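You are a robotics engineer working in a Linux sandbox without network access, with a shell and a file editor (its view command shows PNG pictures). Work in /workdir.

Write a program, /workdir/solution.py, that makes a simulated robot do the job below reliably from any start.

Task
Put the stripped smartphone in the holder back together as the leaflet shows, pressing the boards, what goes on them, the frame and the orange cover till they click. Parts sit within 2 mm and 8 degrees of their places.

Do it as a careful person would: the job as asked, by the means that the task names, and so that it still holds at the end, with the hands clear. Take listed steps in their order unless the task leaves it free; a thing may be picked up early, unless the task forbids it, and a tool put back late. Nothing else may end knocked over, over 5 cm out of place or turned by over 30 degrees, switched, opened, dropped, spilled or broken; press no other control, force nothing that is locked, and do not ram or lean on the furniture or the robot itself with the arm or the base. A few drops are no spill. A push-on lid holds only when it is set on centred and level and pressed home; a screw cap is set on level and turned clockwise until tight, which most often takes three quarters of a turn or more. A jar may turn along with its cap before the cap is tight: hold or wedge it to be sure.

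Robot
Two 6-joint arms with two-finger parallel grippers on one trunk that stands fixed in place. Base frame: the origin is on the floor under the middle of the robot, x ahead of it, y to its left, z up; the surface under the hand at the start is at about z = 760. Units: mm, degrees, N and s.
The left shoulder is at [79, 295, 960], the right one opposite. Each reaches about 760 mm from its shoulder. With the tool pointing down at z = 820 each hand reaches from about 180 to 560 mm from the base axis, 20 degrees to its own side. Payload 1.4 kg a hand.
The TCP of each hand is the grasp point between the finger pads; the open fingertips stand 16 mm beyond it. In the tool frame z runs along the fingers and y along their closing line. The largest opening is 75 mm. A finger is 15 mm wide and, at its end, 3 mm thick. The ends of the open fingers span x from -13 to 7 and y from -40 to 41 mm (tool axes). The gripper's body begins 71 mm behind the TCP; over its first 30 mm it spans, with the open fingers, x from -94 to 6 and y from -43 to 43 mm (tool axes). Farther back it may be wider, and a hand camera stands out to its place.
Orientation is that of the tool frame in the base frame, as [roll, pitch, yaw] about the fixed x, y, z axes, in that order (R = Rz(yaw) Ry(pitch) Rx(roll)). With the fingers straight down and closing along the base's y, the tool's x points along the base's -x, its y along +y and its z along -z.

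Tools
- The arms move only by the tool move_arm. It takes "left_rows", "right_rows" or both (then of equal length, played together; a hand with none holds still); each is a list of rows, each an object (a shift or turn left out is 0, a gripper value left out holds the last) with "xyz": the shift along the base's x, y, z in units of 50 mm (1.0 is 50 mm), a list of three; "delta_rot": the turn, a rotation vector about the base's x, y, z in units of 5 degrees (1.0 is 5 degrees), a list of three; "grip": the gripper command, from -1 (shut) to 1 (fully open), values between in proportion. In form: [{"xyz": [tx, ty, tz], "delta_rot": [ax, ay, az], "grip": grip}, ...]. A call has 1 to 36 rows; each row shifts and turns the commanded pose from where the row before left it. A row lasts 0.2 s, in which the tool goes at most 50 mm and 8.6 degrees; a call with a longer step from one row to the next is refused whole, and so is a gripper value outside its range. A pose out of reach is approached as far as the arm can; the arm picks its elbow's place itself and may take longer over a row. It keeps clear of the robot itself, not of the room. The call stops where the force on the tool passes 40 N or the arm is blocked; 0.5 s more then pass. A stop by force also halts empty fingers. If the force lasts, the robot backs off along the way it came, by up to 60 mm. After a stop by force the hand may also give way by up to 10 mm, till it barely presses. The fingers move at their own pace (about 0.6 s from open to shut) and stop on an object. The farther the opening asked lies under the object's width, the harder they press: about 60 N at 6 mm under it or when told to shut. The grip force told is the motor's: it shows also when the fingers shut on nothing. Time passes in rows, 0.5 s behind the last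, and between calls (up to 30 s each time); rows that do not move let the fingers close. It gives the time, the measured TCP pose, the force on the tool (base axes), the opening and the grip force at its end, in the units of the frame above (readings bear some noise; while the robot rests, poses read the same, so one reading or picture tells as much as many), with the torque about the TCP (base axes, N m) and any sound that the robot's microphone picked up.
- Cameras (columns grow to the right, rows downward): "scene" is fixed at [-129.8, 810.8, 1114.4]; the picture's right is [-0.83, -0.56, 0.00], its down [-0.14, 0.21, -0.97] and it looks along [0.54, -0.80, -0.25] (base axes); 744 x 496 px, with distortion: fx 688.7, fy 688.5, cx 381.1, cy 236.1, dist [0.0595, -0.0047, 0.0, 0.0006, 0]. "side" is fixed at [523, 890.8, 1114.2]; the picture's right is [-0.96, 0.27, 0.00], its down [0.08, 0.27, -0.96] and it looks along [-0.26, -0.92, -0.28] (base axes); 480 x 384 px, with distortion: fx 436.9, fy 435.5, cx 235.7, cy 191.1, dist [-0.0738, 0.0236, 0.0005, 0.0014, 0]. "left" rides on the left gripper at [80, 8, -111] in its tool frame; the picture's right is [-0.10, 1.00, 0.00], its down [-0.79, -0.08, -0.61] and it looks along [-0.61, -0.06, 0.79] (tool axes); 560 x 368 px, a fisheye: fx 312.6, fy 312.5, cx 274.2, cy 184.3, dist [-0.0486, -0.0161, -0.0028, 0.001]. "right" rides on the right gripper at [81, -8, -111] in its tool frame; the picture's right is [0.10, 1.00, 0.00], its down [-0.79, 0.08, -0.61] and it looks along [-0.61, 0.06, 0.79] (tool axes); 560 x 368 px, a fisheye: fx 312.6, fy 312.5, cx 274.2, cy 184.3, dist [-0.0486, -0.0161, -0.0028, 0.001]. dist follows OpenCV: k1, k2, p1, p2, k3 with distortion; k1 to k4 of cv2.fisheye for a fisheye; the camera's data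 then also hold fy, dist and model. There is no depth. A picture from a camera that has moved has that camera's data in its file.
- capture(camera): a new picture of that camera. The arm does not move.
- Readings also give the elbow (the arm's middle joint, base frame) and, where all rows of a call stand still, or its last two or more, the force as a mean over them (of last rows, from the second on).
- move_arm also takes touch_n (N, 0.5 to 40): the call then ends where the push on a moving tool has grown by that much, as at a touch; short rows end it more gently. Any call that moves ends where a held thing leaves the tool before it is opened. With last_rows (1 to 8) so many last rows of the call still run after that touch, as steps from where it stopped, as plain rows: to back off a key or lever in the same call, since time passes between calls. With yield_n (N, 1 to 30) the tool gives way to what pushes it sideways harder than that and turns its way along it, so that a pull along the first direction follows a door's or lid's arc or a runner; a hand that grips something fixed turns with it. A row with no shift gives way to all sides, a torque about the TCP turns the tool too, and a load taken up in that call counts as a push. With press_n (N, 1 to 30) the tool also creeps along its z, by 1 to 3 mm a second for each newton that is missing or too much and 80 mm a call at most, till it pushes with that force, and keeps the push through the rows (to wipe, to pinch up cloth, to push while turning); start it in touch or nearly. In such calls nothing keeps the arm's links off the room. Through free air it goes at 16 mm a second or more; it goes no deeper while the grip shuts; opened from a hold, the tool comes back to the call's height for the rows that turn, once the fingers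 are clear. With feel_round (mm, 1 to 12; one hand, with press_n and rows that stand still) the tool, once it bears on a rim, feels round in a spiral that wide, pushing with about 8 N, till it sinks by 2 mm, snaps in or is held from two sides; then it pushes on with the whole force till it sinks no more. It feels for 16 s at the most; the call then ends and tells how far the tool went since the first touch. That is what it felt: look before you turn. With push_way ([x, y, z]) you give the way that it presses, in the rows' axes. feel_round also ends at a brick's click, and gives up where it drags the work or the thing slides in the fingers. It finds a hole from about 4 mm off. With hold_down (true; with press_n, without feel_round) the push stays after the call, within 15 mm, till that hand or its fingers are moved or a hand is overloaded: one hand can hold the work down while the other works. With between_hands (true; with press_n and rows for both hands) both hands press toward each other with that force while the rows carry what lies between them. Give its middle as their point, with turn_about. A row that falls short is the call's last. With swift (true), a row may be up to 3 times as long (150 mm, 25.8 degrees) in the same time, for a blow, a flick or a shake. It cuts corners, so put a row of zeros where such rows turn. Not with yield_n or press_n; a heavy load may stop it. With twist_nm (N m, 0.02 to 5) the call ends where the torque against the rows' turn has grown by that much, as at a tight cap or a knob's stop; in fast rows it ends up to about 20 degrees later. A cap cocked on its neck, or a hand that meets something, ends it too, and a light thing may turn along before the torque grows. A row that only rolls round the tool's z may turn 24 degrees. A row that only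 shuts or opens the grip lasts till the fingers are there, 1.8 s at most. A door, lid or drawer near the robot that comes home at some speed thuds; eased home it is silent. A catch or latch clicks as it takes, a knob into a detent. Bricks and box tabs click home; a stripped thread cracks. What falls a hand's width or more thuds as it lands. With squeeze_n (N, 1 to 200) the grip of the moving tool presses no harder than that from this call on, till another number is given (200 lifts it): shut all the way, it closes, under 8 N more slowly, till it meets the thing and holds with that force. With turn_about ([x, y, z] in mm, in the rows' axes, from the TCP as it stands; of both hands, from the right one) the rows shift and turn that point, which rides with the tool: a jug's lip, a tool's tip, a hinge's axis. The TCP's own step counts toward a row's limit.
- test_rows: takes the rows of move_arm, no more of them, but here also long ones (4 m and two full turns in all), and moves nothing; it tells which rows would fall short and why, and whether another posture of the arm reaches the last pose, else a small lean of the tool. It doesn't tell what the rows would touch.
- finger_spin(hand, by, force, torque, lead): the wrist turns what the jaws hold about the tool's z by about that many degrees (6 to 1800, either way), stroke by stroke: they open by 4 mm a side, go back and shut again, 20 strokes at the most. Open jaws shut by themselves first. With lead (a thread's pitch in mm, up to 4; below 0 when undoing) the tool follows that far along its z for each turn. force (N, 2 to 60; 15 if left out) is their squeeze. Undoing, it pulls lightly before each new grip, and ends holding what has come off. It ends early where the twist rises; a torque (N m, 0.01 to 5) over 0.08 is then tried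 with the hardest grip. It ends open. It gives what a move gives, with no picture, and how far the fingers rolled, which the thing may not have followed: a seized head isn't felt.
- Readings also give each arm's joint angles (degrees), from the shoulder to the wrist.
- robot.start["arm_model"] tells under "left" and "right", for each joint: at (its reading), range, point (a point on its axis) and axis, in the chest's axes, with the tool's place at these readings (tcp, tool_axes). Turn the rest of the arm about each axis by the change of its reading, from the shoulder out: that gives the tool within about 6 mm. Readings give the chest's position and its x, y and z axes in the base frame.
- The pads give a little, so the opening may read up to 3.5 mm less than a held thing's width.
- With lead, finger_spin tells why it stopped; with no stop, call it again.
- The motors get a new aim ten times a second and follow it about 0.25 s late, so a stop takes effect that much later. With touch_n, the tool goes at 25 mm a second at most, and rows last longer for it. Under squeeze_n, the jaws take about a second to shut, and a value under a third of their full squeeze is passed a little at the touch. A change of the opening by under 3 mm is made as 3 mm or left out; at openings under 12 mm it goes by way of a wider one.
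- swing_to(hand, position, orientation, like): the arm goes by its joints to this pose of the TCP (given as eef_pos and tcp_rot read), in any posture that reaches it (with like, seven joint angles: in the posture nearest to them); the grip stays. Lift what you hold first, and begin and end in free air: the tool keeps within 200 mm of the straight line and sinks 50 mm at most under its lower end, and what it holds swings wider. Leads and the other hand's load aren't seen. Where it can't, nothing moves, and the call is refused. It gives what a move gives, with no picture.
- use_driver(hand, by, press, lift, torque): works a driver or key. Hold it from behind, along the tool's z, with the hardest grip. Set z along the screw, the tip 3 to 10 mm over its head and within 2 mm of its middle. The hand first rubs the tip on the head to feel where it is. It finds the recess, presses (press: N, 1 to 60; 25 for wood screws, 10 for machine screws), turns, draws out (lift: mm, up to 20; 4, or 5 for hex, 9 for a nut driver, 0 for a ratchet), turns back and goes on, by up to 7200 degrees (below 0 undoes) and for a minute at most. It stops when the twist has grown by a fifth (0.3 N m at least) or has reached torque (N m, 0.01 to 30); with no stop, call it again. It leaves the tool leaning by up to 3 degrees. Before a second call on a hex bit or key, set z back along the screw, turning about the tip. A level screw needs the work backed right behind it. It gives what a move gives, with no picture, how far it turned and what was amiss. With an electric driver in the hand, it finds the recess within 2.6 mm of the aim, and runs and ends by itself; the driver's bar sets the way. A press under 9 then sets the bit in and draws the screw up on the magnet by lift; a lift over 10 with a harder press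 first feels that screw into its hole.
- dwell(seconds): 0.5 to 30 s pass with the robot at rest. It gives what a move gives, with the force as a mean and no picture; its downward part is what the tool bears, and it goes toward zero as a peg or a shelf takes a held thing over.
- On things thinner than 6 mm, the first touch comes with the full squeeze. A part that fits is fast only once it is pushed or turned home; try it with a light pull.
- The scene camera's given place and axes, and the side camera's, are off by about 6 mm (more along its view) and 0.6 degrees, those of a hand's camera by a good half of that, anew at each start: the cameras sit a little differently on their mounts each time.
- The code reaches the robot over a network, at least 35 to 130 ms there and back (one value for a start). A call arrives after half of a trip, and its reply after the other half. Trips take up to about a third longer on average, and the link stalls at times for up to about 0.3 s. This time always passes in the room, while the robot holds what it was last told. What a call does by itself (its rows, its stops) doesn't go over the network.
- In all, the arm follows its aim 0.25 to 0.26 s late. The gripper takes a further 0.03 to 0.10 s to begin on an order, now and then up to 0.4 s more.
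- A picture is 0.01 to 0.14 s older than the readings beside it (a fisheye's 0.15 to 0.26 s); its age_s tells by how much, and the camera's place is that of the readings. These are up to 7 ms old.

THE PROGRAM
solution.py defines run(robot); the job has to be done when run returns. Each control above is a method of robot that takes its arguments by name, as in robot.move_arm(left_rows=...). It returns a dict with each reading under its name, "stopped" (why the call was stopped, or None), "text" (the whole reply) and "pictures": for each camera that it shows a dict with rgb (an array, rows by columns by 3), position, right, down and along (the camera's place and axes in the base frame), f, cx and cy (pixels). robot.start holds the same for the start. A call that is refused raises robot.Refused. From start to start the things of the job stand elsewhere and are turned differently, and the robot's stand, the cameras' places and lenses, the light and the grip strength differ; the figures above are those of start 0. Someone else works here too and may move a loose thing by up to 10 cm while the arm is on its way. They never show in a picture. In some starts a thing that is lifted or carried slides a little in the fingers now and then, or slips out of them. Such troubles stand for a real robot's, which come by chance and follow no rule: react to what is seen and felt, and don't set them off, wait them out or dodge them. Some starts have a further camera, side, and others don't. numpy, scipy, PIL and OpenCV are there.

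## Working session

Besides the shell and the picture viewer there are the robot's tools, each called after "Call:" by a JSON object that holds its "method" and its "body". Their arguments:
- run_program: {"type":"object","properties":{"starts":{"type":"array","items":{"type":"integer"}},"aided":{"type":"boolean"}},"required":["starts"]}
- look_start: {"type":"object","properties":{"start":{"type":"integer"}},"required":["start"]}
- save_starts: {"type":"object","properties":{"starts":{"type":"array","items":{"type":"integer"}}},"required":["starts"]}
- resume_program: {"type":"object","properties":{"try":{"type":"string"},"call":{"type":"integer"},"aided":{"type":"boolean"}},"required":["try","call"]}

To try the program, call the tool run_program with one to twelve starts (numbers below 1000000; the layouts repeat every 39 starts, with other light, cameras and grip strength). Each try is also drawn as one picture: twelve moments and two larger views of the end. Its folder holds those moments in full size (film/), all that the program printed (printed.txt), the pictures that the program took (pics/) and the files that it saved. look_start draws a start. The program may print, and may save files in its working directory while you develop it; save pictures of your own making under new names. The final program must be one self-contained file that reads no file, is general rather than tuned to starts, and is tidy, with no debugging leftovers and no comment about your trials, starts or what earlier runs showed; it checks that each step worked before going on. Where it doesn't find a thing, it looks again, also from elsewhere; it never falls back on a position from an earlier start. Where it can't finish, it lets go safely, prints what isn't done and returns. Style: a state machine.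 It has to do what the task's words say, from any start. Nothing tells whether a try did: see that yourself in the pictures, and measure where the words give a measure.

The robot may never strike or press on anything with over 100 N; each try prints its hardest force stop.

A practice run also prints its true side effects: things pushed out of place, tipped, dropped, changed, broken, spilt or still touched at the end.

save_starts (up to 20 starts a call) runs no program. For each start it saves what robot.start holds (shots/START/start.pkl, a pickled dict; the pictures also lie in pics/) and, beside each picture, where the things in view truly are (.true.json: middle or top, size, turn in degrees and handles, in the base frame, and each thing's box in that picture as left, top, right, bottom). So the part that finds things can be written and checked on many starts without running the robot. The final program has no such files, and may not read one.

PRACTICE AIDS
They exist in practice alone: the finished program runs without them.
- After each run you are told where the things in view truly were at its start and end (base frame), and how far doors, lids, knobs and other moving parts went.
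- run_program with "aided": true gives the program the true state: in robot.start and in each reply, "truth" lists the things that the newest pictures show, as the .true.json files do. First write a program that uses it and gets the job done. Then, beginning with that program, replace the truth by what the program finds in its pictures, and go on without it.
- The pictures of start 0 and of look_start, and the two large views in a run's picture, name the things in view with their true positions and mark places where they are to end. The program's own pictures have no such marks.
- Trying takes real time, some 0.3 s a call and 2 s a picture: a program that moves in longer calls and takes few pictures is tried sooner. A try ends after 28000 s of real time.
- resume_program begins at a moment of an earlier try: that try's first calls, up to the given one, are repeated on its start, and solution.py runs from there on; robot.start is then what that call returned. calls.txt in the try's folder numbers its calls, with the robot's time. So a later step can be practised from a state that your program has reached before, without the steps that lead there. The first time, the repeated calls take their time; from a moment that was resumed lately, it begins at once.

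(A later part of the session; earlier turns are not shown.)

Call:
{"method": "run_program", "body": {"starts": [40,44,48,49,62,67,46,47,55,60,64,74]}}

```text
start 40: the program ran to its end; ended at 539 s after 395 calls; force stops 0; side effects: none; picture: runs/023_start40/film.png
truly, at the start (base frame, mm): earpiece middle [578.0, 23.0, 769.0], turned 29.0 degrees; selfie camera middle [580.0, 136.0, 769.0], turned -137.0 degrees; headphone module middle [416.0, -3.0, 769.0], turned -114.0 degrees; vibration motor middle [326.0, 218.0, 769.0], turned -169.0 degrees; slim battery middle [347.0, -63.0, 769.0], turned -174.0 degrees; logic board middle [525.0, 225.0, 776.0], turned -90.0 degrees; charging board middle [540.0, -45.0, 776.0], turned -90.0 degrees; main camera middle [365.0, 255.0, 769.0], turned 62.0 degrees; wide camera middle [432.0, 260.0, 769.0], turned 174.0 degrees; shield can middle [360.0, 225.0, 775.0], turned -90.0 degrees; sim reader middle [360.0, 105.0, 775.0], turned -90.0 degrees; loudspeaker middle [569.0, -141.0, 769.0], turned 120.0 degrees; link strip middle [407.0, -88.0, 769.0], turned 84.0 degrees; connector clip middle [413.0, 15.0, 775.0], turned -90.0 degrees; mid frame middle [516.0, 355.0, 771.0], turned -56.0 degrees; rear cover middle [481.0, -211.0, 771.0], turned 93.0 degrees
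truly, at the end (base frame, mm): earpiece middle [578.0, 23.0, 769.0], turned 29.0 degrees; selfie camera middle [580.0, 136.0, 769.0], turned -137.0 degrees; headphone module middle [416.0, -3.0, 769.0], turned -114.0 degrees; vibration motor middle [326.0, 218.0, 769.0], turned -169.0 degrees; slim battery middle [510.0, 75.0, 788.0], turned -90.0 degrees; logic board middle [510.0, 121.0, 788.0], turned -90.0 degrees; charging board middle [504.0, 36.0, 788.0], turned -91.0 degrees; main camera middle [365.0, 255.0, 769.0], turned 62.0 degrees; wide camera middle [432.0, 260.0, 769.0], turned 174.0 degrees; shield can middle [360.0, 225.0, 775.0], turned -90.0 degrees; sim reader middle [360.0, 105.0, 775.0], turned -90.0 degrees; loudspeaker middle [569.0, -141.0, 769.0], turned 120.0 degrees; link strip middle [511.0, 75.0, 791.0], turned 88.0 degrees; connector clip middle [413.0, 15.0, 775.0], turned -90.0 degrees; mid frame middle [516.0, 355.0, 771.0], turned -56.0 degrees; rear cover middle [481.0, -211.0, 771.0], turned 93.0 degrees
Not done: headphone module, selfie camera, earpiece, vibration motor, sim reader, shield can, wide camera, main camera, loudspeaker, link strip, connector clip, mid frame, rear cover

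start 44: the program ran to its end; ended at 920 s after 615 calls; force stops 1, the hardest at 40 N; side effects: none; picture: runs/023_start44/film.png
truly, at the start (base frame, mm): earpiece middle [399.0, 136.0, 769.0], turned -82.0 degrees; selfie camera middle [390.0, 23.0, 769.0], turned -38.0 degrees; headphone module middle [591.0, 99.0, 769.0], turned 37.0 degrees; vibration motor middle [483.0, 110.0, 769.0], turned 39.0 degrees; slim battery middle [401.0, -228.0, 769.0], turned 119.0 degrees; logic board middle [575.0, 125.0, 776.0], turned -90.0 degrees; charging board middle [590.0, -145.0, 776.0], turned -90.0 degrees; main camera middle [448.0, 114.0, 769.0], turned -175.0 degrees; wide camera middle [502.0, -1.0, 769.0], turned 92.0 degrees; shield can middle [410.0, 125.0, 775.0], turned -90.0 degrees; sim reader middle [410.0, 5.0, 775.0], turned -90.0 degrees; loudspeaker middle [358.0, -138.0, 763.0], turned -28.0 degrees; link strip middle [431.0, -132.0, 769.0], turned 14.0 degrees; connector clip middle [463.0, -85.0, 775.0], turned -90.0 degrees; mid frame middle [513.0, 207.0, 771.0], turned -158.0 degrees; rear cover middle [537.0, -261.0, 771.0], turned -112.0 degrees
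truly, at the end (base frame, mm): earpiece middle [399.0, 136.0, 769.0], turned -82.0 degrees; selfie camera middle [390.0, 23.0, 769.0], turned -38.0 degrees; headphone module middle [591.0, 99.0, 769.0], turned 37.0 degrees; vibration motor middle [483.0, 110.0, 769.0], turned 39.0 degrees; slim battery middle [560.0, -25.0, 788.0], turned -90.0 degrees; logic board middle [560.0, 20.0, 788.0], turned -91.0 degrees; charging board middle [554.0, -64.0, 788.0], turned -91.0 degrees; main camera middle [448.0, 114.0, 769.0], turned -175.0 degrees; wide camera middle [502.0, -1.0, 769.0], turned 92.0 degrees; shield can middle [410.0, 125.0, 775.0], turned -90.0 degrees; sim reader middle [410.0, 5.0, 775.0], turned -90.0 degrees; loudspeaker middle [358.0, -138.0, 763.0], turned -28.0 degrees; link strip middle [410.0, -51.0, 769.0], turned -60.0 degrees; connector clip middle [463.0, -85.0, 775.0], turned -90.0 degrees; mid frame middle [513.0, 207.0, 771.0], turned -158.0 degrees; rear cover middle [537.0, -261.0, 771.0], turned -112.0 degrees
Not done: headphone module, selfie camera, earpiece, vibration motor, sim reader, shield can, wide camera, main camera, loudspeaker, link strip, connector clip, mid frame, rear cover

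start 48: the program ran to its end; ended at 631 s after 455 calls; force stops 0; side effects: none; picture: runs/023_start48/film.png
truly, at the start (base frame, mm): earpiece middle [576.0, 38.0, 769.0], turned -174.0 degrees; selfie camera middle [518.0, -50.0, 769.0], turned 86.0 degrees; headphone module middle [565.0, 368.0, 769.0], turned 43.0 degrees; vibration motor middle [310.0, 284.0, 763.0], turned -26.0 degrees; slim battery middle [355.0, -10.0, 769.0], turned 29.0 degrees; logic board middle [525.0, 275.0, 776.0], turned -90.0 degrees; charging board middle [540.0, 5.0, 776.0], turned -90.0 degrees; main camera middle [443.0, 441.0, 769.0], turned 71.0 degrees; wide camera middle [324.0, 246.0, 769.0], turned 101.0 degrees; shield can middle [360.0, 275.0, 775.0], turned -90.0 degrees; sim reader middle [360.0, 155.0, 775.0], turned -90.0 degrees; loudspeaker middle [427.0, 29.0, 769.0], turned 16.0 degrees; link strip middle [393.0, 154.0, 769.0], turned 134.0 degrees; connector clip middle [413.0, 65.0, 775.0], turned -90.0 degrees; mid frame middle [570.0, 458.0, 769.0], turned -25.0 degrees; rear cover middle [480.0, -165.0, 771.0], turned 106.0 degrees
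truly, at the end (base frame, mm): earpiece middle [576.0, 38.0, 769.0], turned -174.0 degrees; selfie camera middle [518.0, -50.0, 769.0], turned 86.0 degrees; headphone module middle [565.0, 368.0, 769.0], turned 43.0 degrees; vibration motor middle [310.0, 284.0, 763.0], turned -26.0 degrees; slim battery middle [510.0, 125.0, 788.0], turned -90.0 degrees; logic board middle [510.0, 171.0, 788.0], turned -90.0 degrees; main camera middle [443.0, 441.0, 769.0], turned 71.0 degrees; wide camera middle [324.0, 246.0, 769.0], turned 101.0 degrees; shield can middle [360.0, 275.0, 775.0], turned -90.0 degrees; sim reader middle [360.0, 155.0, 775.0], turned -90.0 degrees; loudspeaker middle [427.0, 29.0, 769.0], turned 16.0 degrees; link strip middle [511.0, 125.0, 790.0], turned -90.0 degrees; mid frame middle [510.0, 140.0, 790.0], turned -90.0 degrees; rear cover middle [510.0, 140.0, 792.0], turned -90.0 degrees; job board middle [455.0, 140.0, 766.0], turned -90.0 degrees; picture frame strut middle [525.0, -526.0, 798.0], turned to 0.0 degrees (shut -88.0, open 0.0)
truly, parts that move: picture frame strut turns from -88 (shut) to 0 (open) degrees: 0 at the start, 0 to 0 on the way, 0 at the end
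Not done: headphone module, selfie camera, earpiece, vibration motor, sim reader, shield can, wide camera, main camera, loudspeaker

start 49: the program ran to its end; ended at 624 s after 428 calls; force stops 0; side effects: none; picture: runs/023_start49/film.png
truly, at the start (base frame, mm): earpiece middle [468.0, 273.0, 769.0], turned -139.0 degrees; selfie camera middle [352.0, 0.0, 769.0], turned 159.0 degrees; headphone module middle [402.0, 139.0, 769.0], turned -16.0 degrees; vibration motor middle [309.0, 100.0, 769.0], turned 55.0 degrees; slim battery middle [285.0, -214.0, 769.0], turned -70.0 degrees; logic board middle [475.0, 125.0, 776.0], turned -90.0 degrees; charging board middle [490.0, -145.0, 776.0], turned -90.0 degrees; main camera middle [276.0, 123.0, 769.0], turned 68.0 degrees; wide camera middle [461.0, 168.0, 769.0], turned 142.0 degrees; shield can middle [310.0, 125.0, 775.0], turned -90.0 degrees; sim reader middle [310.0, 5.0, 775.0], turned -90.0 degrees; loudspeaker middle [518.0, 118.0, 769.0], turned -83.0 degrees; link strip middle [380.0, -283.0, 769.0], turned -86.0 degrees; connector clip middle [363.0, -85.0, 775.0], turned -90.0 degrees; mid frame middle [352.0, 263.0, 771.0], turned 158.0 degrees; rear cover middle [450.0, -255.0, 771.0], turned -90.0 degrees
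truly, at the end (base frame, mm): earpiece middle [468.0, 273.0, 769.0], turned -139.0 degrees; selfie camera middle [352.0, 0.0, 769.0], turned 159.0 degrees; headphone module middle [402.0, 139.0, 769.0], turned -16.0 degrees; vibration motor middle [309.0, 100.0, 769.0], turned 55.0 degrees; slim battery middle [460.0, -25.0, 788.0], turned -90.0 degrees; logic board middle [460.0, 21.0, 788.0], turned -91.0 degrees; charging board middle [454.0, -64.0, 788.0], turned -91.0 degrees; main camera middle [276.0, 123.0, 769.0], turned 68.0 degrees; wide camera middle [461.0, 168.0, 769.0], turned 142.0 degrees; shield can middle [310.0, 125.0, 775.0], turned -90.0 degrees; sim reader middle [310.0, 5.0, 775.0], turned -90.0 degrees; loudspeaker middle [518.0, 118.0, 769.0], turned -83.0 degrees; link strip middle [307.0, -47.0, 769.0], turned 1.0 degrees; connector clip middle [363.0, -85.0, 775.0], turned -90.0 degrees; mid frame middle [352.0, 263.0, 771.0], turned 158.0 degrees; rear cover middle [450.0, -255.0, 771.0], turned -90.0 degrees
Not done: headphone module, selfie camera, earpiece, vibration motor, sim reader, shield can, wide camera, main camera, loudspeaker, link strip, connector clip, mid frame, rear cover

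start 62: the program ran to its end; ended at 549 s after 411 calls; force stops 0; side effects: none; picture: runs/023_start62/film.png
truly, at the start (base frame, mm): earpiece middle [530.0, -171.0, 769.0], turned 1.0 degrees; selfie camera middle [500.0, -205.0, 769.0], turned 25.0 degrees; headphone module middle [373.0, -233.0, 769.0], turned 91.0 degrees; vibration motor middle [387.0, 108.0, 769.0], turned 1.0 degrees; slim battery middle [323.0, -262.0, 769.0], turned 168.0 degrees; logic board middle [475.0, 125.0, 776.0], turned -90.0 degrees; charging board middle [490.0, -145.0, 776.0], turned -90.0 degrees; main camera middle [393.0, -25.0, 769.0], turned -133.0 degrees; wide camera middle [333.0, 96.0, 769.0], turned -4.0 degrees; shield can middle [310.0, 125.0, 775.0], turned -90.0 degrees; sim reader middle [310.0, 5.0, 775.0], turned -90.0 degrees; loudspeaker middle [302.0, 104.0, 769.0], turned 41.0 degrees; link strip middle [378.0, -140.0, 769.0], turned 44.0 degrees; connector clip middle [363.0, -85.0, 775.0], turned -90.0 degrees; mid frame middle [433.0, 257.0, 771.0], turned 14.0 degrees; rear cover middle [490.0, -290.0, 771.0], turned -172.0 degrees
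truly, at the end (base frame, mm): earpiece middle [530.0, -171.0, 769.0], turned 1.0 degrees; selfie camera middle [500.0, -205.0, 769.0], turned 25.0 degrees; headphone module middle [373.0, -233.0, 769.0], turned 91.0 degrees; vibration motor middle [387.0, 108.0, 769.0], turned 1.0 degrees; slim battery middle [460.0, -25.0, 788.0], turned -90.0 degrees; logic board middle [460.0, 20.0, 788.0], turned -90.0 degrees; charging board middle [454.0, -64.0, 788.0], turned -91.0 degrees; main camera middle [393.0, -25.0, 769.0], turned -133.0 degrees; wide camera middle [333.0, 96.0, 769.0], turned -4.0 degrees; shield can middle [310.0, 125.0, 775.0], turned -90.0 degrees; sim reader middle [310.0, 5.0, 775.0], turned -90.0 degrees; loudspeaker middle [302.0, 104.0, 769.0], turned 41.0 degrees; link strip middle [461.0, -25.0, 790.0], turned 91.0 degrees; connector clip middle [461.0, 9.0, 793.0], turned -91.0 degrees; mid frame middle [460.0, -10.0, 790.0], turned -90.0 degrees; rear cover middle [460.0, -10.0, 792.0], turned -90.0 degrees
Not done: headphone module, selfie camera, earpiece, vibration motor, sim reader, shield can, wide camera, main camera, loudspeaker

start 67: the program ran to its end; ended at 248 s after 187 calls; force stops 0; side effects: ph battery is still touched; picture: runs/023_start67/film.png
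truly, at the start (base frame, mm): earpiece middle [463.0, 388.0, 769.0], turned 111.0 degrees; selfie camera middle [287.0, -125.0, 769.0], turned 155.0 degrees; headphone module middle [223.0, 280.0, 769.0], turned -97.0 degrees; vibration motor middle [274.0, 286.0, 769.0], turned -44.0 degrees; slim battery middle [245.0, 15.0, 769.0], turned 140.0 degrees; logic board middle [425.0, 225.0, 776.0], turned -90.0 degrees; charging board middle [440.0, -45.0, 776.0], turned -90.0 degrees; main camera middle [335.0, 230.0, 769.0], turned -177.0 degrees; wide camera middle [238.0, 342.0, 769.0], turned -141.0 degrees; shield can middle [260.0, 225.0, 775.0], turned -90.0 degrees; sim reader middle [260.0, 105.0, 775.0], turned -90.0 degrees; loudspeaker middle [381.0, -100.0, 769.0], turned 119.0 degrees; link strip middle [341.0, 13.0, 769.0], turned 94.0 degrees; connector clip middle [313.0, 15.0, 775.0], turned -90.0 degrees; mid frame middle [354.0, 408.0, 771.0], turned -60.0 degrees; rear cover middle [458.0, -207.0, 771.0], turned -119.0 degrees
truly, at the end (base frame, mm): earpiece middle [463.0, 388.0, 769.0], turned 111.0 degrees; selfie camera middle [287.0, -125.0, 769.0], turned 155.0 degrees; headphone module middle [223.0, 280.0, 769.0], turned -97.0 degrees; vibration motor middle [274.0, 286.0, 769.0], turned -44.0 degrees; slim battery middle [246.0, 14.0, 790.0], turned 140.0 degrees; logic board middle [410.0, 121.0, 788.0], turned -90.0 degrees; charging board middle [404.0, 36.0, 788.0], turned -90.0 degrees; main camera middle [335.0, 230.0, 769.0], turned -177.0 degrees; wide camera middle [238.0, 342.0, 769.0], turned -141.0 degrees; shield can middle [260.0, 225.0, 775.0], turned -90.0 degrees; sim reader middle [260.0, 105.0, 775.0],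 turned -90.0 degrees; loudspeaker middle [381.0, -100.0, 769.0], turned 119.0 degrees; link strip middle [341.0, 13.0, 769.0], turned 94.0 degrees; connector clip middle [313.0, 15.0, 775.0], turned -90.0 degrees; mid frame middle [354.0, 408.0, 771.0], turned -60.0 degrees; rear cover middle [458.0, -207.0, 771.0], turned -119.0 degrees
CRASH )[0]
                                  ~~~~~~~~~~^^^^^^^^^^
  File "/workdir/dev/src/40_arm.py", line 126, in slack
    slack[1:4] += state[self.SAG] * [math.sin(q[1]) + math.sin(q[1] + q[2]) - 1.5,
                                              ~^^^
TypeError: 'NoneType' object is not subscriptable

start 46: the program ran to its end; ended at 1001 s after 822 calls; force stops 1, the hardest at 40 N; side effects: none; picture: runs/023_start46/film.png
truly, at the start (base frame, mm): earpiece middle [575.0, 58.0, 769.0], turned 164.0 degrees; selfie camera middle [389.0, 232.0, 769.0], turned 40.0 degrees; headphone module middle [457.0, 252.0, 769.0], turned -72.0 degrees; vibration motor middle [388.0, 16.0, 769.0], turned -179.0 degrees; slim battery middle [340.0, -267.0, 769.0], turned 46.0 degrees; logic board middle [525.0, 75.0, 776.0], turned -90.0 degrees; charging board middle [540.0, -195.0, 776.0], turned -90.0 degrees; main camera middle [421.0, 212.0, 769.0], turned 87.0 degrees; wide camera middle [574.0, -32.0, 769.0], turned -10.0 degrees; shield can middle [360.0, 75.0, 775.0], turned -90.0 degrees; sim reader middle [360.0, -45.0, 775.0], turned -90.0 degrees; loudspeaker middle [437.0, -221.0, 769.0], turned 175.0 degrees; link strip middle [403.0, -295.0, 769.0], turned 73.0 degrees; connector clip middle [413.0, -135.0, 775.0], turned -90.0 degrees; mid frame middle [548.0, 271.0, 770.0], turned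 180.0 degrees; rear cover middle [551.0, -368.0, 771.0], turned -39.0 degrees
truly, at the end (base frame, mm): earpiece middle [509.0, 1.0, 788.0], turned 90.0 degrees; selfie camera middle [492.0, 0.0, 788.0], turned -180.0 degrees; headphone module middle [526.0, -2.0, 788.0], turned -90.0 degrees; vibration motor middle [342.0, 46.0, 769.0], turned 166.0 degrees; slim battery middle [340.0, -267.0, 769.0], turned 46.0 degrees; logic board middle [510.0, -29.0, 788.0], turned -90.0 degrees; charging board middle [504.0, -114.0, 788.0], turned -90.0 degrees; main camera middle [421.0, 212.0, 769.0], turned 87.0 degrees; wide camera middle [574.0, -32.0, 769.0], turned -10.0 degrees; shield can middle [360.0, 75.0, 775.0], turned -90.0 degrees; sim reader middle [356.0, 1.0, 768.0], turned -90.0 degrees; loudspeaker middle [437.0, -221.0, 769.0], turned 175.0 degrees; link strip middle [403.0, -295.0, 769.0], turned 73.0 degrees; connector clip middle [413.0, -135.0, 775.0], turned -90.0 degrees; mid frame middle [548.0, 272.0, 770.0], turned 180.0 degrees; rear cover middle [551.0, -368.0, 771.0], turned -39.0 degrees
Not done: sim reader, shield can, wide camera, main camera, loudspeaker, battery, link strip, connector clip, mid frame, rear cover

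start 47: the program ran to its end; ended at 844 s after 607 calls; force stops 1, the hardest at 40 N; side effects: none; picture: runs/023_start47/film.png
truly, at the start (base frame, mm): earpiece middle [406.0, 50.0, 769.0], turned -177.0 degrees; selfie camera middle [418.0, -153.0, 769.0], turned 40.0 degrees; headphone module middle [448.0, -155.0, 769.0], turned -63.0 degrees; vibration motor middle [433.0, 287.0, 769.0], turned -117.0 degrees; slim battery middle [380.0, -82.0, 769.0], turned 138.0 degrees; logic board middle [575.0, 225.0, 776.0], turned -90.0 degrees; charging board middle [590.0, -45.0, 776.0], turned -90.0 degrees; main camera middle [478.0, 315.0, 769.0], turned -17.0 degrees; wide camera middle [406.0, 302.0, 769.0], turned 130.0 degrees; shield can middle [410.0, 225.0, 775.0], turned -90.0 degrees; sim reader middle [410.0, 105.0, 775.0], turned -90.0 degrees; loudspeaker middle [463.0, 98.0, 769.0], turned 119.0 degrees; link strip middle [367.0, 45.0, 766.0], turned 103.0 degrees; connector clip middle [463.0, 15.0, 775.0], turned -90.0 degrees; mid frame middle [587.0, 392.0, 771.0], turned -90.0 degrees; rear cover middle [555.0, -215.0, 771.0], turned 86.0 degrees
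truly, at the end (base frame, mm): earpiece middle [406.0, 50.0, 769.0], turned -177.0 degrees; selfie camera middle [418.0, -153.0, 769.0], turned 40.0 degrees; headphone module middle [576.0, 148.0, 788.0], turned 91.0 degrees; vibration motor middle [433.0, 287.0, 769.0], turned -117.0 degrees; slim battery middle [380.0, -82.0, 769.0], turned 138.0 degrees; logic board middle [575.0, 225.0, 776.0], turned -90.0 degrees; charging board middle [590.0, -45.0, 776.0], turned -90.0 degrees; main camera middle [478.0, 315.0, 769.0], turned -17.0 degrees; wide camera middle [406.0, 302.0, 769.0], turned 130.0 degrees; shield can middle [410.0, 225.0, 775.0], turned -90.0 degrees; sim reader middle [410.0, 105.0, 775.0], turned -90.0 degrees; loudspeaker middle [463.0, 98.0, 769.0], turned 119.0 degrees; link strip middle [367.0, 45.0, 766.0], turned 103.0 degrees; connector clip middle [378.0, -12.0, 767.0], turned -87.0 degrees; mid frame middle [587.0, 392.0, 771.0], turned -90.0 degrees; rear cover middle [555.0, -215.0, 771.0], turned 86.0 degrees
Not done: headphone module, selfie camera, earpiece, vibration motor, charging board, logic board, sim reader, shield can, wide camera, main camera, loudspeaker, battery, link strip, connector clip, mid frame, rear cover

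start 55: the program ran to its end; ended at 248 s after 165 calls; force stops 0; side effects: none; picture: runs/023_start55/film.png
truly, at the start (base frame, mm): earpiece middle [479.0, 223.0, 769.0], turned 104.0 degrees; selfie camera middle [398.0, -197.0, 769.0], turned -128.0 degrees; headphone module middle [389.0, 117.0, 769.0], turned 117.0 degrees; vibration motor middle [604.0, -247.0, 769.0], turned -146.0 degrees; slim battery middle [466.0, -264.0, 769.0], turned -94.0 degrees; logic board middle [575.0, 125.0, 776.0], turned -90.0 degrees; charging board middle [590.0, -145.0, 776.0], turned -90.0 degrees; main camera middle [496.0, 308.0, 769.0], turned 108.0 degrees; wide camera middle [395.0, 211.0, 769.0], turned 50.0 degrees; shield can middle [410.0, 125.0, 775.0], turned -90.0 degrees; sim reader middle [410.0, 5.0, 775.0], turned -90.0 degrees; loudspeaker middle [378.0, -106.0, 769.0], turned -49.0 degrees; link strip middle [440.0, -157.0, 769.0], turned -123.0 degrees; connector clip middle [463.0, -85.0, 775.0], turned -90.0 degrees; mid frame middle [590.0, 290.0, 771.0], turned 104.0 degrees; rear cover middle [550.0, -255.0, 771.0], turned -90.0 degrees
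truly, at the end (base frame, mm): earpiece middle [479.0, 223.0, 769.0], turned 104.0 degrees; selfie camera middle [398.0, -197.0, 769.0], turned -128.0 degrees; headphone module middle [577.0, 48.0, 788.0], turned 90.0 degrees; vibration motor middle [604.0, -247.0, 769.0], turned -146.0 degrees; slim battery middle [466.0, -264.0, 769.0], turned -94.0 degrees; logic board middle [575.0, 125.0, 776.0], turned -90.0 degrees; charging board middle [590.0, -145.0, 776.0], turned -90.0 degrees; main camera middle [496.0, 308.0, 769.0], turned 108.0 degrees; wide camera middle [395.0, 211.0, 769.0], turned 50.0 degrees; shield can middle [410.0, 125.0, 775.0], turned -90.0 degrees; sim reader middle [410.0, 5.0, 775.0], turned -90.0 degrees; loudspeaker middle [378.0, -106.0, 769.0], turned -49.0 degrees; link strip middle [440.0, -157.0, 769.0], turned -123.0 degrees; connector clip middle [463.0, -85.0, 775.0], turned -90.0 degrees; mid frame middle [590.0, 290.0, 771.0], turned 104.0 degrees; rear cover middle [550.0, -255.0, 771.0], turned -90.0 degrees
Not done: selfie camera, earpiece, vibration motor, charging board, logic board, sim reader, shield can, wide camera, main camera, loudspeaker, battery, link strip, connector clip, mid frame, rear cover

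start 60: the program ran to its end; ended at 283 s after 181 calls; force stops 0; side effects: none; picture: runs/023_start60/film.png
truly, at the start (base frame, mm): earpiece middle [451.0, -169.0, 769.0], turned 5.0 degrees; selfie camera middle [567.0, -18.0, 769.0], turned -89.0 degrees; headphone module middle [412.0, -116.0, 769.0], turned 122.0 degrees; vibration motor middle [405.0, -200.0, 769.0], turned 61.0 degrees; slim battery middle [397.0, -265.0, 769.0], turned 93.0 degrees; logic board middle [525.0, 125.0, 776.0], turned -90.0 degrees; charging board middle [540.0, -145.0, 776.0], turned -90.0 degrees; main camera middle [335.0, 166.0, 769.0], turned 115.0 degrees; wide camera middle [420.0, 200.0, 769.0], turned -96.0 degrees; shield can middle [360.0, 125.0, 775.0], turned -90.0 degrees; sim reader middle [360.0, 5.0, 775.0], turned -90.0 degrees; loudspeaker middle [341.0, -174.0, 769.0], turned 42.0 degrees; link strip middle [588.0, -269.0, 766.0], turned -121.0 degrees; connector clip middle [413.0, -85.0, 775.0], turned -90.0 degrees; mid frame middle [456.0, 310.0, 771.0], turned -87.0 degrees; rear cover middle [500.0, -255.0, 771.0], turned -90.0 degrees
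truly, at the end (base frame, mm): earpiece middle [451.0, -169.0, 769.0], turned 6.0 degrees; selfie camera middle [567.0, -18.0, 769.0], turned -89.0 degrees; headphone module middle [526.0, 48.0, 788.0], turned 90.0 degrees; vibration motor middle [405.0, -200.0, 769.0], turned 61.0 degrees; slim battery middle [397.0, -265.0, 769.0], turned 93.0 degrees; logic board middle [525.0, 125.0, 776.0], turned -90.0 degrees; charging board middle [540.0, -145.0, 776.0], turned -90.0 degrees; main camera middle [335.0, 166.0, 769.0], turned 116.0 degrees; wide camera middle [420.0, 200.0, 769.0], turned -96.0 degrees; shield can middle [360.0, 125.0, 775.0], turned -90.0 degrees; sim reader middle [360.0, 5.0, 775.0], turned -90.0 degrees; loudspeaker middle [341.0, -174.0, 769.0], turned 42.0 degrees; link strip middle [588.0, -269.0, 766.0], turned -121.0 degrees; connector clip middle [413.0, -85.0, 775.0], turned -90.0 degrees; mid frame middle [456.0, 310.0, 771.0], turned -87.0 degrees; rear cover middle [500.0, -255.0, 771.0], turned -90.0 degrees
Not done: selfie camera, earpiece, vibration motor, charging board, logic board, sim reader, shield can, wide camera, main camera, loudspeaker, battery, link strip, connector clip, mid frame, rear cover

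start 64: the program ran to its end; ended at 489 s after 336 calls; force stops 0; side effects: none; picture: runs/023_start64/film.png
truly, at the start (base frame, mm): earpiece middle [497.0, -178.0, 769.0], turned 45.0 degrees; selfie camera middle [574.0, 20.0, 769.0], turned -44.0 degrees; headphone module middle [432.0, -57.0, 769.0], turned 21.0 degrees; vibration motor middle [419.0, 152.0, 769.0], turned -41.0 degrees; slim battery middle [395.0, -150.0, 769.0], turned -90.0 degrees; logic board middle [525.0, 125.0, 776.0], turned -90.0 degrees; charging board middle [540.0, -145.0, 776.0], turned -90.0 degrees; main camera middle [377.0, -93.0, 769.0], turned 137.0 degrees; wide camera middle [321.0, -166.0, 769.0], turned -2.0 degrees; shield can middle [360.0, 125.0, 775.0], turned -90.0 degrees; sim reader middle [360.0, 5.0, 775.0], turned -90.0 degrees; loudspeaker middle [321.0, -76.0, 769.0], turned -178.0 degrees; link strip middle [379.0, 214.0, 769.0], turned 71.0 degrees; connector clip middle [413.0, -85.0, 775.0], turned -90.0 degrees; mid frame middle [466.0, 270.0, 771.0], turned -90.0 degrees; rear cover middle [463.0, -270.0, 771.0], turned -135.0 degrees
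truly, at the end (base frame, mm): earpiece middle [497.0, -178.0, 769.0], turned 45.0 degrees; selfie camera middle [574.0, 20.0, 769.0], turned -44.0 degrees; headphone module middle [526.0, 48.0, 788.0], turned 90.0 degrees; vibration motor middle [419.0, 152.0, 769.0], turned -41.0 degrees; slim battery middle [395.0, -150.0, 769.0], turned -90.0 degrees; logic board middle [525.0, 125.0, 776.0], turned -90.0 degrees; charging board middle [540.0, -145.0, 776.0], turned -90.0 degrees; main camera middle [377.0, -93.0, 769.0], turned 138.0 degrees; wide camera middle [321.0, -166.0, 769.0], turned -2.0 degrees; shield can middle [360.0, 125.0, 775.0], turned -90.0 degrees; sim reader middle [360.0, 5.0, 775.0], turned -90.0 degrees; loudspeaker middle [321.0, -76.0, 769.0], turned -178.0 degrees; link strip middle [379.0, 214.0, 769.0], turned 71.0 degrees; connector clip middle [413.0, -85.0, 775.0], turned -90.0 degrees; mid frame middle [466.0, 270.0, 771.0], turned -90.0 degrees; rear cover middle [463.0, -270.0, 771.0], turned -135.0 degrees
Not done: selfie camera, earpiece, vibration motor, charging board, logic board, sim reader, shield can, wide camera, main camera, loudspeaker, battery, link strip, connector clip, mid frame, rear cover

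start 74: the program ran to its end; ended at 171 s after 99 calls; force stops 0; side effects: none; picture: runs/023_start74/film.png
truly, at the start (base frame, mm): earpiece middle [400.0, 265.0, 769.0], turned 145.0 degrees; selfie camera middle [284.0, 103.0, 769.0], turned -80.0 degrees; headphone module middle [261.0, 308.0, 763.0], turned 47.0 degrees; vibration motor middle [319.0, 281.0, 769.0], turned -142.0 degrees; slim battery middle [299.0, 159.0, 769.0], turned -170.0 degrees; logic board middle [475.0, 225.0, 776.0], turned -90.0 degrees; charging board middle [490.0, -45.0, 776.0], turned -90.0 degrees; main camera middle [519.0, 149.0, 769.0], turned 11.0 degrees; wide camera middle [397.0, 59.0, 769.0], turned -104.0 degrees; shield can middle [310.0, 225.0, 775.0], turned -90.0 degrees; sim reader middle [310.0, 105.0, 775.0], turned -90.0 degrees; loudspeaker middle [329.0, -146.0, 769.0], turned 78.0 degrees; link strip middle [292.0, 65.0, 766.0], turned 12.0 degrees; connector clip middle [363.0, 15.0, 775.0], turned -90.0 degrees; mid frame middle [391.0, 391.0, 771.0], turned -39.0 degrees; rear cover middle [485.0, -182.0, 771.0], turned -13.0 degrees
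truly, at the end (base frame, mm): earpiece middle [400.0, 265.0, 769.0], turned 145.0 degrees; selfie camera middle [284.0, 103.0, 769.0], turned -80.0 degrees; headphone module middle [261.0, 308.0, 763.0], turned 47.0 degrees; vibration motor middle [319.0, 281.0, 769.0], turned -142.0 degrees; slim battery middle [299.0, 159.0, 769.0], turned -170.0 degrees; logic board middle [475.0, 225.0, 776.0], turned -90.0 degrees; charging board middle [490.0, -45.0, 776.0], turned -90.0 degrees; main camera middle [519.0, 149.0, 769.0], turned 11.0 degrees; wide camera middle [397.0, 59.0, 769.0], turned -104.0 degrees; shield can middle [310.0, 225.0, 775.0], turned -90.0 degrees; sim reader middle [310.0, 105.0, 775.0], turned -90.0 degrees; loudspeaker middle [329.0, -146.0, 769.0], turned 78.0 degrees; link strip middle [292.0, 65.0, 766.0], turned 12.0 degrees; connector clip middle [363.0, 15.0, 775.0], turned -90.0 degrees; mid frame middle [391.0, 391.0, 771.0], turned -39.0 degrees; rear cover middle [485.0, -182.0, 771.0], turned -13.0 degrees
Not done: headphone module, selfie camera, earpiece, vibration motor, charging board, logic board, sim reader, shield can, wide camera, main camera, loudspeaker, battery, link strip, connector clip, mid frame, rear cover
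```

```bash
cd /workdir; for s in 48 62; do echo "#### $s"; sed -n '/PLAN link/,$p' runs/023_start$s/log.txt | grep -v "NEXT\|spot\|at grasp\|  q "; done
```

```text
#### 48
== PLAN link strip t 215.5 cpu 14
  hold ('left', 0, 90, 0) -1.3 (0, -33.3) False
== PICK link strip t 215.5 cpu 16
  shut -1.0
  held share 0.82 like 0.49 [-0.21  1.51  0.05  0.49 -0.08 -0.02]
== INSERT link strip t 229.3 cpu 16
  held share 0.61 like 0.44 [-0.07 -0.12 -0.   -0.13 -0.03 -0.35]
  landed 6 [ 0.67 -0.55  3.23] -> [-0.13  0.93  1.83] yaw 0.1
  landed 3 [ 0.1  -0.48  2.39] -> [-0.25  0.73  1.39] yaw 0.1
  pressed [-2.6  2.  21.8] False [-2.5  -0.35 -4.6 ]
  pressed [-0.2  3.  28.1] False [ -6.28   0.56 -12.21]
  held share 0.62 like 0.43 [ 0.23 -0.07  0.02  0.13  0.07 -0.85]
  landed 3 [-0.23  0.01  3.89] -> [-0.7   0.58  1.31] yaw -0.1
  pressed [-0.3  2.1 21.2] False [-2.9   0.27 -4.74]
  pressed [ 1.   3.8 28. ] False [ -6.51   1.36 -12.05]
  opened 3.0
== CHECK link strip t 280.3 cpu 17
  check share 0.72 like 0.44 [-0.47 -1.06  1.3   0.48  1.9   1.86]
== PRESS link strip t 286.3 cpu 18
  pressed [ 1.9 -0.9 21.6] True [-1.44  0.72  1.37]
== CHECK link strip t 304.0 cpu 18
  check share 0.61 like 0.57 [ 0.07 -0.35 -0.37  0.42 -2.3  -0.23]
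== PLAN connector clip t 310.0 cpu 18
  hold ('left', 0, 90, 0) -5.2 (0, 0) False
== PICK connector clip t 310.0 cpu 20
  shut -0.8
  held share 0.57 like 0.44 [ 0.08  0.7   0.   -0.86 -0.02  0.3 ]
== INSERT connector clip t 324.5 cpu 20
  held share 0.42 like 0.48 [-0.01  0.02  0.04  0.55 -0.09  0.06]
  landed 2 [-0.01  0.21  1.97] -> [0.32 0.63 0.35] yaw 0.1
  pressed [-1.   0.8 21.7] True [-1.98  1.88 -5.37]
  opened 2.6
== CHECK connector clip t 343.1 cpu 21
  check share 0.61 like 0.79 [-0.07  0.34  0.15  1.68 -0.83 -0.06]
== PLAN mid frame t 348.9 cpu 21
== EXAMINE mid frame t 348.9 cpu 21
  examined 0.83 0.0 [-139.22 -336.32    0.01    0.      0.     87.78]
== PLAN mid frame t 356.3 cpu 25
  hold ('right', 0, -90, 0) -14.3 (0, 0) [-150.   -120.      0.      0.     -0.    180.01]
== PICK mid frame t 356.3 cpu 28
== EXAMINE mid frame t 369.3 cpu 28
== SURVEY mid frame t 375.1 cpu 31
  found headphone module 2.23 0.0 [ 55.48 228.4    0.     0.     0.   131.61]
  found selfie camera 1.27 -6.0 [ 93.07 265.78  -1.45  89.01  15.69  15.69]
  found earpiece 1.45 0.0 [  66.9  -101.82    0.      0.      0.     91.61]
  found vibration motor 1.59 None [ 78.77 193.94  -1.38   6.54  49.71  14.03]
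  found sim reader 2.18 6.8 [-149.95   15.6     6.8     0.      0.      0.  ]
  found shield can 2.44 6.8 [-149.84  136.03    6.8     0.      0.      0.  ]
  found wide camera 1.06 0.0 [-186.6   106.03    0.      0.      0.     10.44]
  found main camera 2.09 0.0 [-67.   301.39   0.     0.     0.    72.01]
  found loudspeaker 2.46 0.0 [ -83.21 -110.8     0.      0.      0.    105.61]
  found mid frame 2.63 0.0 [ 57.8  318.4    0.     0.     0.    63.87]
  found rear cover 2.85 0.0 [ -30.2  -305.6     0.      0.      0.   -164.91]
== PLAN mid frame t 411.1 cpu 40
  hold ('left', 0, -90, 2) -6.2 (0, 0) False
== PICK mid frame t 411.1 cpu 40
  shut -0.8
  held share 0.75 like 0.84 [-0.16 -2.05 -0.06 -0.97  0.92 -0.43]
== INSERT mid frame t 440.0 cpu 41
  held share 0.62 like 0.93 [-0.02  0.12  0.15  0.09 -0.14 -0.03]
  landed 7 [-0.81  0.72  4.68] -> [-1.4   0.03  1.65] yaw -0.2
  landed 3 [0.09 0.65 6.23] -> [-0.09 -0.23  1.3 ] yaw -0.1
  slid 0 [1.8  5.76] [ 5.76 -0.77]
  held share 0.63 like 0.93 [0.1  0.67 0.52 0.07 0.22 0.32]
  landed 4 [-0.14 -0.23  5.66] -> [-0.45  0.72  2.2 ] yaw 0.3
  dragged 0 [1.49 2.01 2.38 2.79]
  dragged 1 [1.83 2.58 3.09]
  cornered [-1.  1.] [2.04 0.26 1.74] yaw -0.0
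  level [0.88 0.29 1.11 0.27 0.29 0.05]
  pressed [-1.2 -0.6 21.4] False [-1.31  2.55 -3.96]
  pressed [ 0.3 -0.5 27.4] True [ -5.99   2.84 -11.35]
  opened 1.6
== CHECK mid frame t 500.4 cpu 42
  check share 0.61 like 0.94 [ 0.21 -0.32 -0.19  0.37  0.07 -0.03]
== PLAN rear cover t 506.6 cpu 43
  hold ('right', 0, 90, 0) -14.3 (0, 0) [-110. -200.    0.    0.    0.  -30.]
== PICK rear cover t 506.6 cpu 46
  shut -1.25
  held share 0.96 like 0.92 [-0.01  0.64  0.25 -0.21 -0.3  -0.17]
== LAY_DOWN rear cover t 537.9 cpu 47
  opened 9.75
== PLAN rear cover t 553.6 cpu 47
  hold ('left', 0, 90, 0) -7.2 (0, 0) False
== PICK rear cover t 553.6 cpu 47
  shut -1.05
  held share 0.86 like 0.84 [ 0.06 -1.6   0.39 -0.37 -0.06 -0.14]
== INSERT rear cover t 582.8 cpu 47
  held share 0.79 like 0.88 [-0.01  0.09 -0.16  0.1  -0.34  0.05]
  landed 3 [ 0.39 -0.42  7.58] -> [1.82 0.29 5.47] yaw -0.1
  landed 4 [-1.13  0.    8.36] -> [ 0.03 -0.44  6.1 ] yaw 0.2
  dragged 0 [1.14 1.77 2.26 2.75]
  dragged 1 [3.25]
  cornered [-1.  1.] [0.82 0.49 1.81] yaw -0.0
  level [ 0.04  0.57  1.32  0.79 -0.05 -0.18]
  pressed [-0.9  1.1 19.9] False [-2.74  2.32 -3.05]
  pressed [-1.3  0.7 27.4] True [ -6.5    3.94 -11.08]
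  opened 2.95
== CHECK rear cover t 621.6 cpu 48
  check share 0.84 like 0.91 [-0.27  0.18  0.79 -0.04 -0.19 -0.25]
== FINISH None t 627.1 cpu 49
END t 631.3 cpu 49.1 setbacks {'mid frame': 3}
#### 62
== PLAN link strip t 271.8 cpu 20
  hold ('right', 0, 90, 0) -2.1 (0, -33.3) False
== PICK link strip t 271.8 cpu 21
  shut -0.8
  held share 0.94 like 0.39 [ 0.88  0.91 -0.03 -0.93  0.31 -1.48]
== INSERT link strip t 294.2 cpu 22
  held share 0.87 like 0.44 [-0.01  0.22 -0.    0.65  0.02  0.33]
  landed 4 [-0.39 -0.02  2.8 ] -> [-0.13  0.13  1.9 ] yaw -0.1
  pressed [ 1.4  2.7 19.2] True [-1.92 -0.56 -9.27]
  opened 3.1
== CHECK link strip t 315.0 cpu 22
  check share 0.87 like 0.83 [ 0.45 -0.62  0.02  0.85 -8.79 -0.06]
== PLAN connector clip t 320.2 cpu 23
  hold ('right', 0, 90, 1) -3.7 (0, 0) False
== PICK connector clip t 320.2 cpu 25
  shut -0.9
  held share 0.69 like 0.47 [-0.05  0.68  0.1  -0.29 -0.39  0.8 ]
== INSERT connector clip t 337.4 cpu 25
  held share 0.57 like 0.55 [-0.31  0.06  0.13  0.09 -0.05  0.3 ]
  landed 1 [-0.3   0.55  2.93] -> [-0.85  1.2   0.39] yaw 0.2
  landed 3 [-0.08 -0.1   1.88] -> [-0.34  1.33  1.42] yaw -0.0
  landed 3 [ 0.35 -0.64  1.86] -> [-0.53  1.02  0.42] yaw 0.2
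  held share 0.59 like 0.56 [ 0.04 -0.14  0.16  0.38  0.16  0.1 ]
  landed 1 [0.66 0.48 2.82] -> [1.06 0.05 0.58] yaw -0.1
  landed 3 [-0.34 -0.02  2.18] -> [-0.61  0.93  0.5 ] yaw 0.1
  landed 4 [0.33 0.14 1.6 ] -> [-0.23  1.18  0.48] yaw 0.1
  held share 0.61 like 0.55 [ 0.01 -0.09  0.14  0.49  0.12  0.19]
  landed 2 [0.3  0.38 1.82] -> [-0.11  0.87  0.66] yaw 0.1
  pressed [-0.1  0.8 19.6] True [-1.48  1.34 -7.96]
  opened 2.2
== CHECK connector clip t 401.8 cpu 27
  check share 0.81 like 0.86 [-0.36  0.46  0.35  0.95  0.34 -1.24]
== PLAN mid frame t 407.2 cpu 27
  hold ('left', 0, -90, 2) -6.3 (0, 0) False
== PICK mid frame t 407.2 cpu 29
  shut -1.0
  held share 0.70 like 0.91 [ 0.01 -0.23  0.06  0.27  0.09 -0.17]
== INSERT mid frame t 428.8 cpu 29
  held share 0.65 like 0.92 [ 0.06  0.04 -0.    0.03 -0.11  0.14]
  landed 8 [ 0.01 -0.03  6.12] -> [ 1.54 -1.92  1.55] yaw 0.1
  landed 5 [-0.42  0.75  6.07] -> [-1.3   1.09  1.71] yaw 0.3
  dragged 0 [3.21]
  dragged 1 [0.93 2.75 3.2 ]
  cornered [-1.  1.] [2.1  1.05 0.67] yaw 0.2
  level [ 0.57 -0.85  0.97  0.16  0.19  0.08]
  pressed [-2.1  0.9 19.2] True [-1.33  4.49 -4.16]
  opened 2.1
== CHECK mid frame t 475.3 cpu 30
  check share 0.68 like 0.93 [-0.13 -0.16 -0.01  0.18 -0.12  0.2 ]
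== PLAN rear cover t 482.4 cpu 31
  hold ('right', 0, 90, 1) -6.7 (0, 0) False
== PICK rear cover t 482.4 cpu 32
  shut -1.35
  held share 0.92 like 0.80 [-0.04 -0.47 -0.05 -0.22  0.22 -0.6 ]
== INSERT rear cover t 504.1 cpu 33
  held share 0.90 like 0.85 [ 0.03 -0.04  0.06 -0.03 -0.12 -0.04]
  landed 5 [ 0.1  -0.24  9.28] -> [-0.12  0.19  6.22] yaw 0.1
  dragged 0 [2.11 2.73 3.46]
  dragged 1 [2.77 3.17]
  cornered [-1.  1.] [1.1  0.32 1.3 ] yaw -0.4
  level [ 0.13  0.02  1.59  0.41  0.06 -0.01]
  pressed [ 0.   1.  20.5] False [-1.52  0.41 -5.26]
  pressed [ 1.8  0.8 27.3] True [ -3.72  -0.38 -10.02]
  opened 2.95
== CHECK rear cover t 538.0 cpu 33
  check share 0.92 like 0.89 [ 0.05 -0.2   0.52  0.16 -0.38  0.26]
== FINISH None t 543.0 cpu 34
END t 548.8 cpu 33.88 setbacks {'logic board': 1, 'battery': 1}
```

```bash
cd /workdir; cat > dev/lg <<'EOF'
#!/bin/bash
# lg RUN [from-regex] [lines]
sed -n "/${2:-CALIB}/,\$p" /workdir/runs/$1/log.txt | grep -v "== NEXT" | sed 's/ cpu [0-9]*//; s/  */ /g; s/\[ /[/g' | head -${3:-400}
EOF
chmod +x dev/lg; for s in 74 55; do echo "#### $s"; dev/lg 023_start$s | grep -v found | head -70; done
```

```text
#### 74
== CALIBRATE None t 0
== SURVEY None t 37.9
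== PLAN headphone module t 37.9
 hold ('left', 0, -90, -2) -0.2 (0, 0) False
== PICK headphone module t 37.9
 spot 2.13 [0.61 0.38 0. 0. 0. 3.36]
 spot -0.72 [3.49 0.3 0. 0. 0. -4.84]
== RECOVER headphone module t 52.6
== EXAMINE headphone module t 54.6
 examined 1.73 0.0 [36.43 30.02 6.45 78.29 52.87 52.88]
== PLAN headphone module t 62.0
== EXAMINE headphone module t 62.0
 examined 1.53 16.5 [19.37 -13.32 22.2 175.42 40.4 -0. ]
== PLAN headphone module t 70.9
== EXAMINE headphone module t 70.9
 examined 1.64 0.0 [-31.37 90.61 3.95 8.24 89.73 -8.24]
== PLAN headphone module t 78.0
== EXAMINE headphone module t 78.0
 examined 1.43 -6.0 [-200.13 219.02 -6. 0. -0. 135.99]
== PLAN headphone module t 86.7
 hold ('left', 0, 90, 0) -2.3 (0, 0) False
== PICK headphone module t 86.7
 spot 2.01 [0.7 0.29 0. -0. 0. 2.4 ]
 spot -0.61 [-4.75 0.05 -0. -0. 0. 0.84]
== RECOVER headphone module t 93.9
== EXAMINE headphone module t 95.8
 examined 1.76 0.0 [37.04 27.33 6.45 77.69 54.15 54.15]
== PLAN headphone module t 102.9
== EXAMINE headphone module t 102.9
 examined 1.62 25.5 [-24.3 -15.54 31.2 179.16 17.5 -0. ]
== PLAN headphone module t 111.5
== EXAMINE headphone module t 111.5
 examined 1.66 20.5 [11.91 45.23 26.95 69.78 68.52 68.52]
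== PLAN headphone module t 119.3
== EXAMINE headphone module t 119.3
 examined 1.53 16.5 [16.4 5.11 22.2 180.01 -0.72 0. ]
== PLAN headphone module t 125.9
== EXAMINE headphone module t 125.9
 examined 1.79 16.5 [21.93 38.96 22.2 14.83 179.4 -0. ]
== PLAN headphone module t 131.4
== EXAMINE headphone module t 131.4
 examined 1.72 20.5 [21.35 30.38 26.2 25.37 178.22 0. ]
== PLAN headphone module t 138.0
 hold ('left', 0, 90, -14) 17.9 (0, 0) [-151.43 -82.47 6.45 29.58 110.41 110.41]
== PICK headphone module t 138.0
 spot on holder 0.44 0.74 [1.38 1.27 0.06 -0.53 0.82 -9.55]
 spot on holder 0.62 0.61 [1.86 -2.44 -0.18 -1.83 0.42 3.95]
 at grasp True 4 [0.36 -0.57 -0.57 -0.04 -0.3 -0.2 ] [13.86 48. 79.18 51.5 51.51 -87.89]
 shut -7.9
== RECOVER headphone module t 159.8
== EXAMINE headphone module t 161.6
 examined 1.31 -6.0 [-216.89 -361.09 -6. 0. 0. 173.99]
== FINISH headphone module t 167.1
END t 170.9.91 setbacks {'headphone module': 13}
#### 55
== CALIBRATE None t 0
== SURVEY None t 38.2
== PLAN headphone module t 38.2
 hold ('left', 1, 0, 3) -2.4 (0, 0) False
== PICK headphone module t 38.2
 spot 2.12 [0.82 0.68 0. 0. 0. 0. ]
 spot 2.12 [0. 0. 0. 0. -0. -0.56]
 at grasp True 6 [-0.38 -0.52 -0.1 -0.44 -0.14 -0.07] [35.97 29.17 115.89 20.96 116.86 59.49]
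 shut -1.1
 held share 0.48 like 0.61 [1.9 0.02 0.17 0.03 1.57 -0.04]
== INSERT headphone module t 62.2
 q [28.4 60.7 50.85 41.49 104.3 25.1 ]
 held share 0.39 like 0.66 [-0.26 0. 0.06 0.02 0.49 -0.01]
 landed 6 [0.55 0.65 2.61] -> [1.22 1.33 1.22] yaw 0.7
 dragged 0 [-0.26 0.82 2.84]
 dragged 1 [1.86 2.58 3.02]
 cornered [-1. 1.] [-0.3 0.31 0.49] yaw 0.4
 opened 2.9
== CHECK headphone module t 92.6
 check share 0.74 like 0.74 [1.41 -0.35 -0.35 -0.39 -6.26 1.22]
== PLAN selfie camera t 98.2
 hold ('left', 1, 0, 4) -0.9 (0, 0) False
== PICK selfie camera t 98.2
 spot 1.1 [2.88 -1.22 0. 0. 0. 2.24]
 spot 0.55 [1.02 -0.53 -0. -0. 0. -5.4 ]
== RECOVER selfie camera t 107.5
== EXAMINE selfie camera t 109.5
 examined 1.27 0.0 [-161.94 -189.06 0.01 0. -0. 52.57]
== PLAN selfie camera t 114.5
 hold ('left', 1, 0, 4) -0.9 (0, 0) False
== PICK selfie camera t 114.5
 spot 1.12 [0.6 0.46 -0. -0. -0. -7.84]
 spot 0.15 [0.85 -0.09 -0. -0. -0. -3.44]
== RECOVER selfie camera t 122.3
== EXAMINE selfie camera t 124.5
 examined 1.20 0.0 [-161.93 -189.08 0.01 0. -0. 51.78]
== PLAN selfie camera t 129.5
 hold ('left', 1, 0, 4) -0.9 (0, 0) False
== PICK selfie camera t 129.5
 spot 1.11 [1.21 0.18 -0. -0. -0. -7.84]
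 spot -0.14 [0.21 -0.02 -0. -0. -0. -1.44]
== RECOVER selfie camera t 138.4
== EXAMINE selfie camera t 140.3
== SURVEY selfie camera t 145.5
== PLAN selfie camera t 178.9
== EXAMINE selfie camera t 178.9
 examined 1.46 -6.0 [101.98 271. -6. -0. -0. 6.93]
== PLAN selfie camera t 203.8
== EXAMINE selfie camera t 203.8
 examined 1.31 None [100.05 270.14 -3.37 6.2 4.95 13.64]
== PLAN selfie camera t 208.9
== EXAMINE selfie camera t 208.9
 examined 1.67 -6.0 [102.74 259.52 -6. 0. 0. 54.45]
== PLAN selfie camera t 215.2
== EXAMINE selfie camera t 215.2
 examined 1.26 -6.0 [104.56 277.96 -6. 0. -0. 71.24]
== PLAN selfie camera t 221.1
== EXAMINE selfie camera t 221.1
 examined 1.36 -6.0 [102.65 268.3 -6. 0. -0. 12.7 ]
== PLAN selfie camera t 226.1
== EXAMINE selfie camera t 226.1
 examined 1.70 -6.0 [104.93 258.43 -6. -0. 0. 92.35]
== PLAN selfie camera t 231.5
== EXAMINE selfie camera t 231.5
 examined 1.71 -6.0 [102.84 260.26 -6. -0. 0. 16.01]
== PLAN selfie camera t 237.5
== EXAMINE selfie camera t 237.5
 examined 1.66 -6.0 [104.59 261.16 -6. 0. 0. 1.12]
== PLAN selfie camera t 243.5
== FINISH selfie camera t 243.5
```

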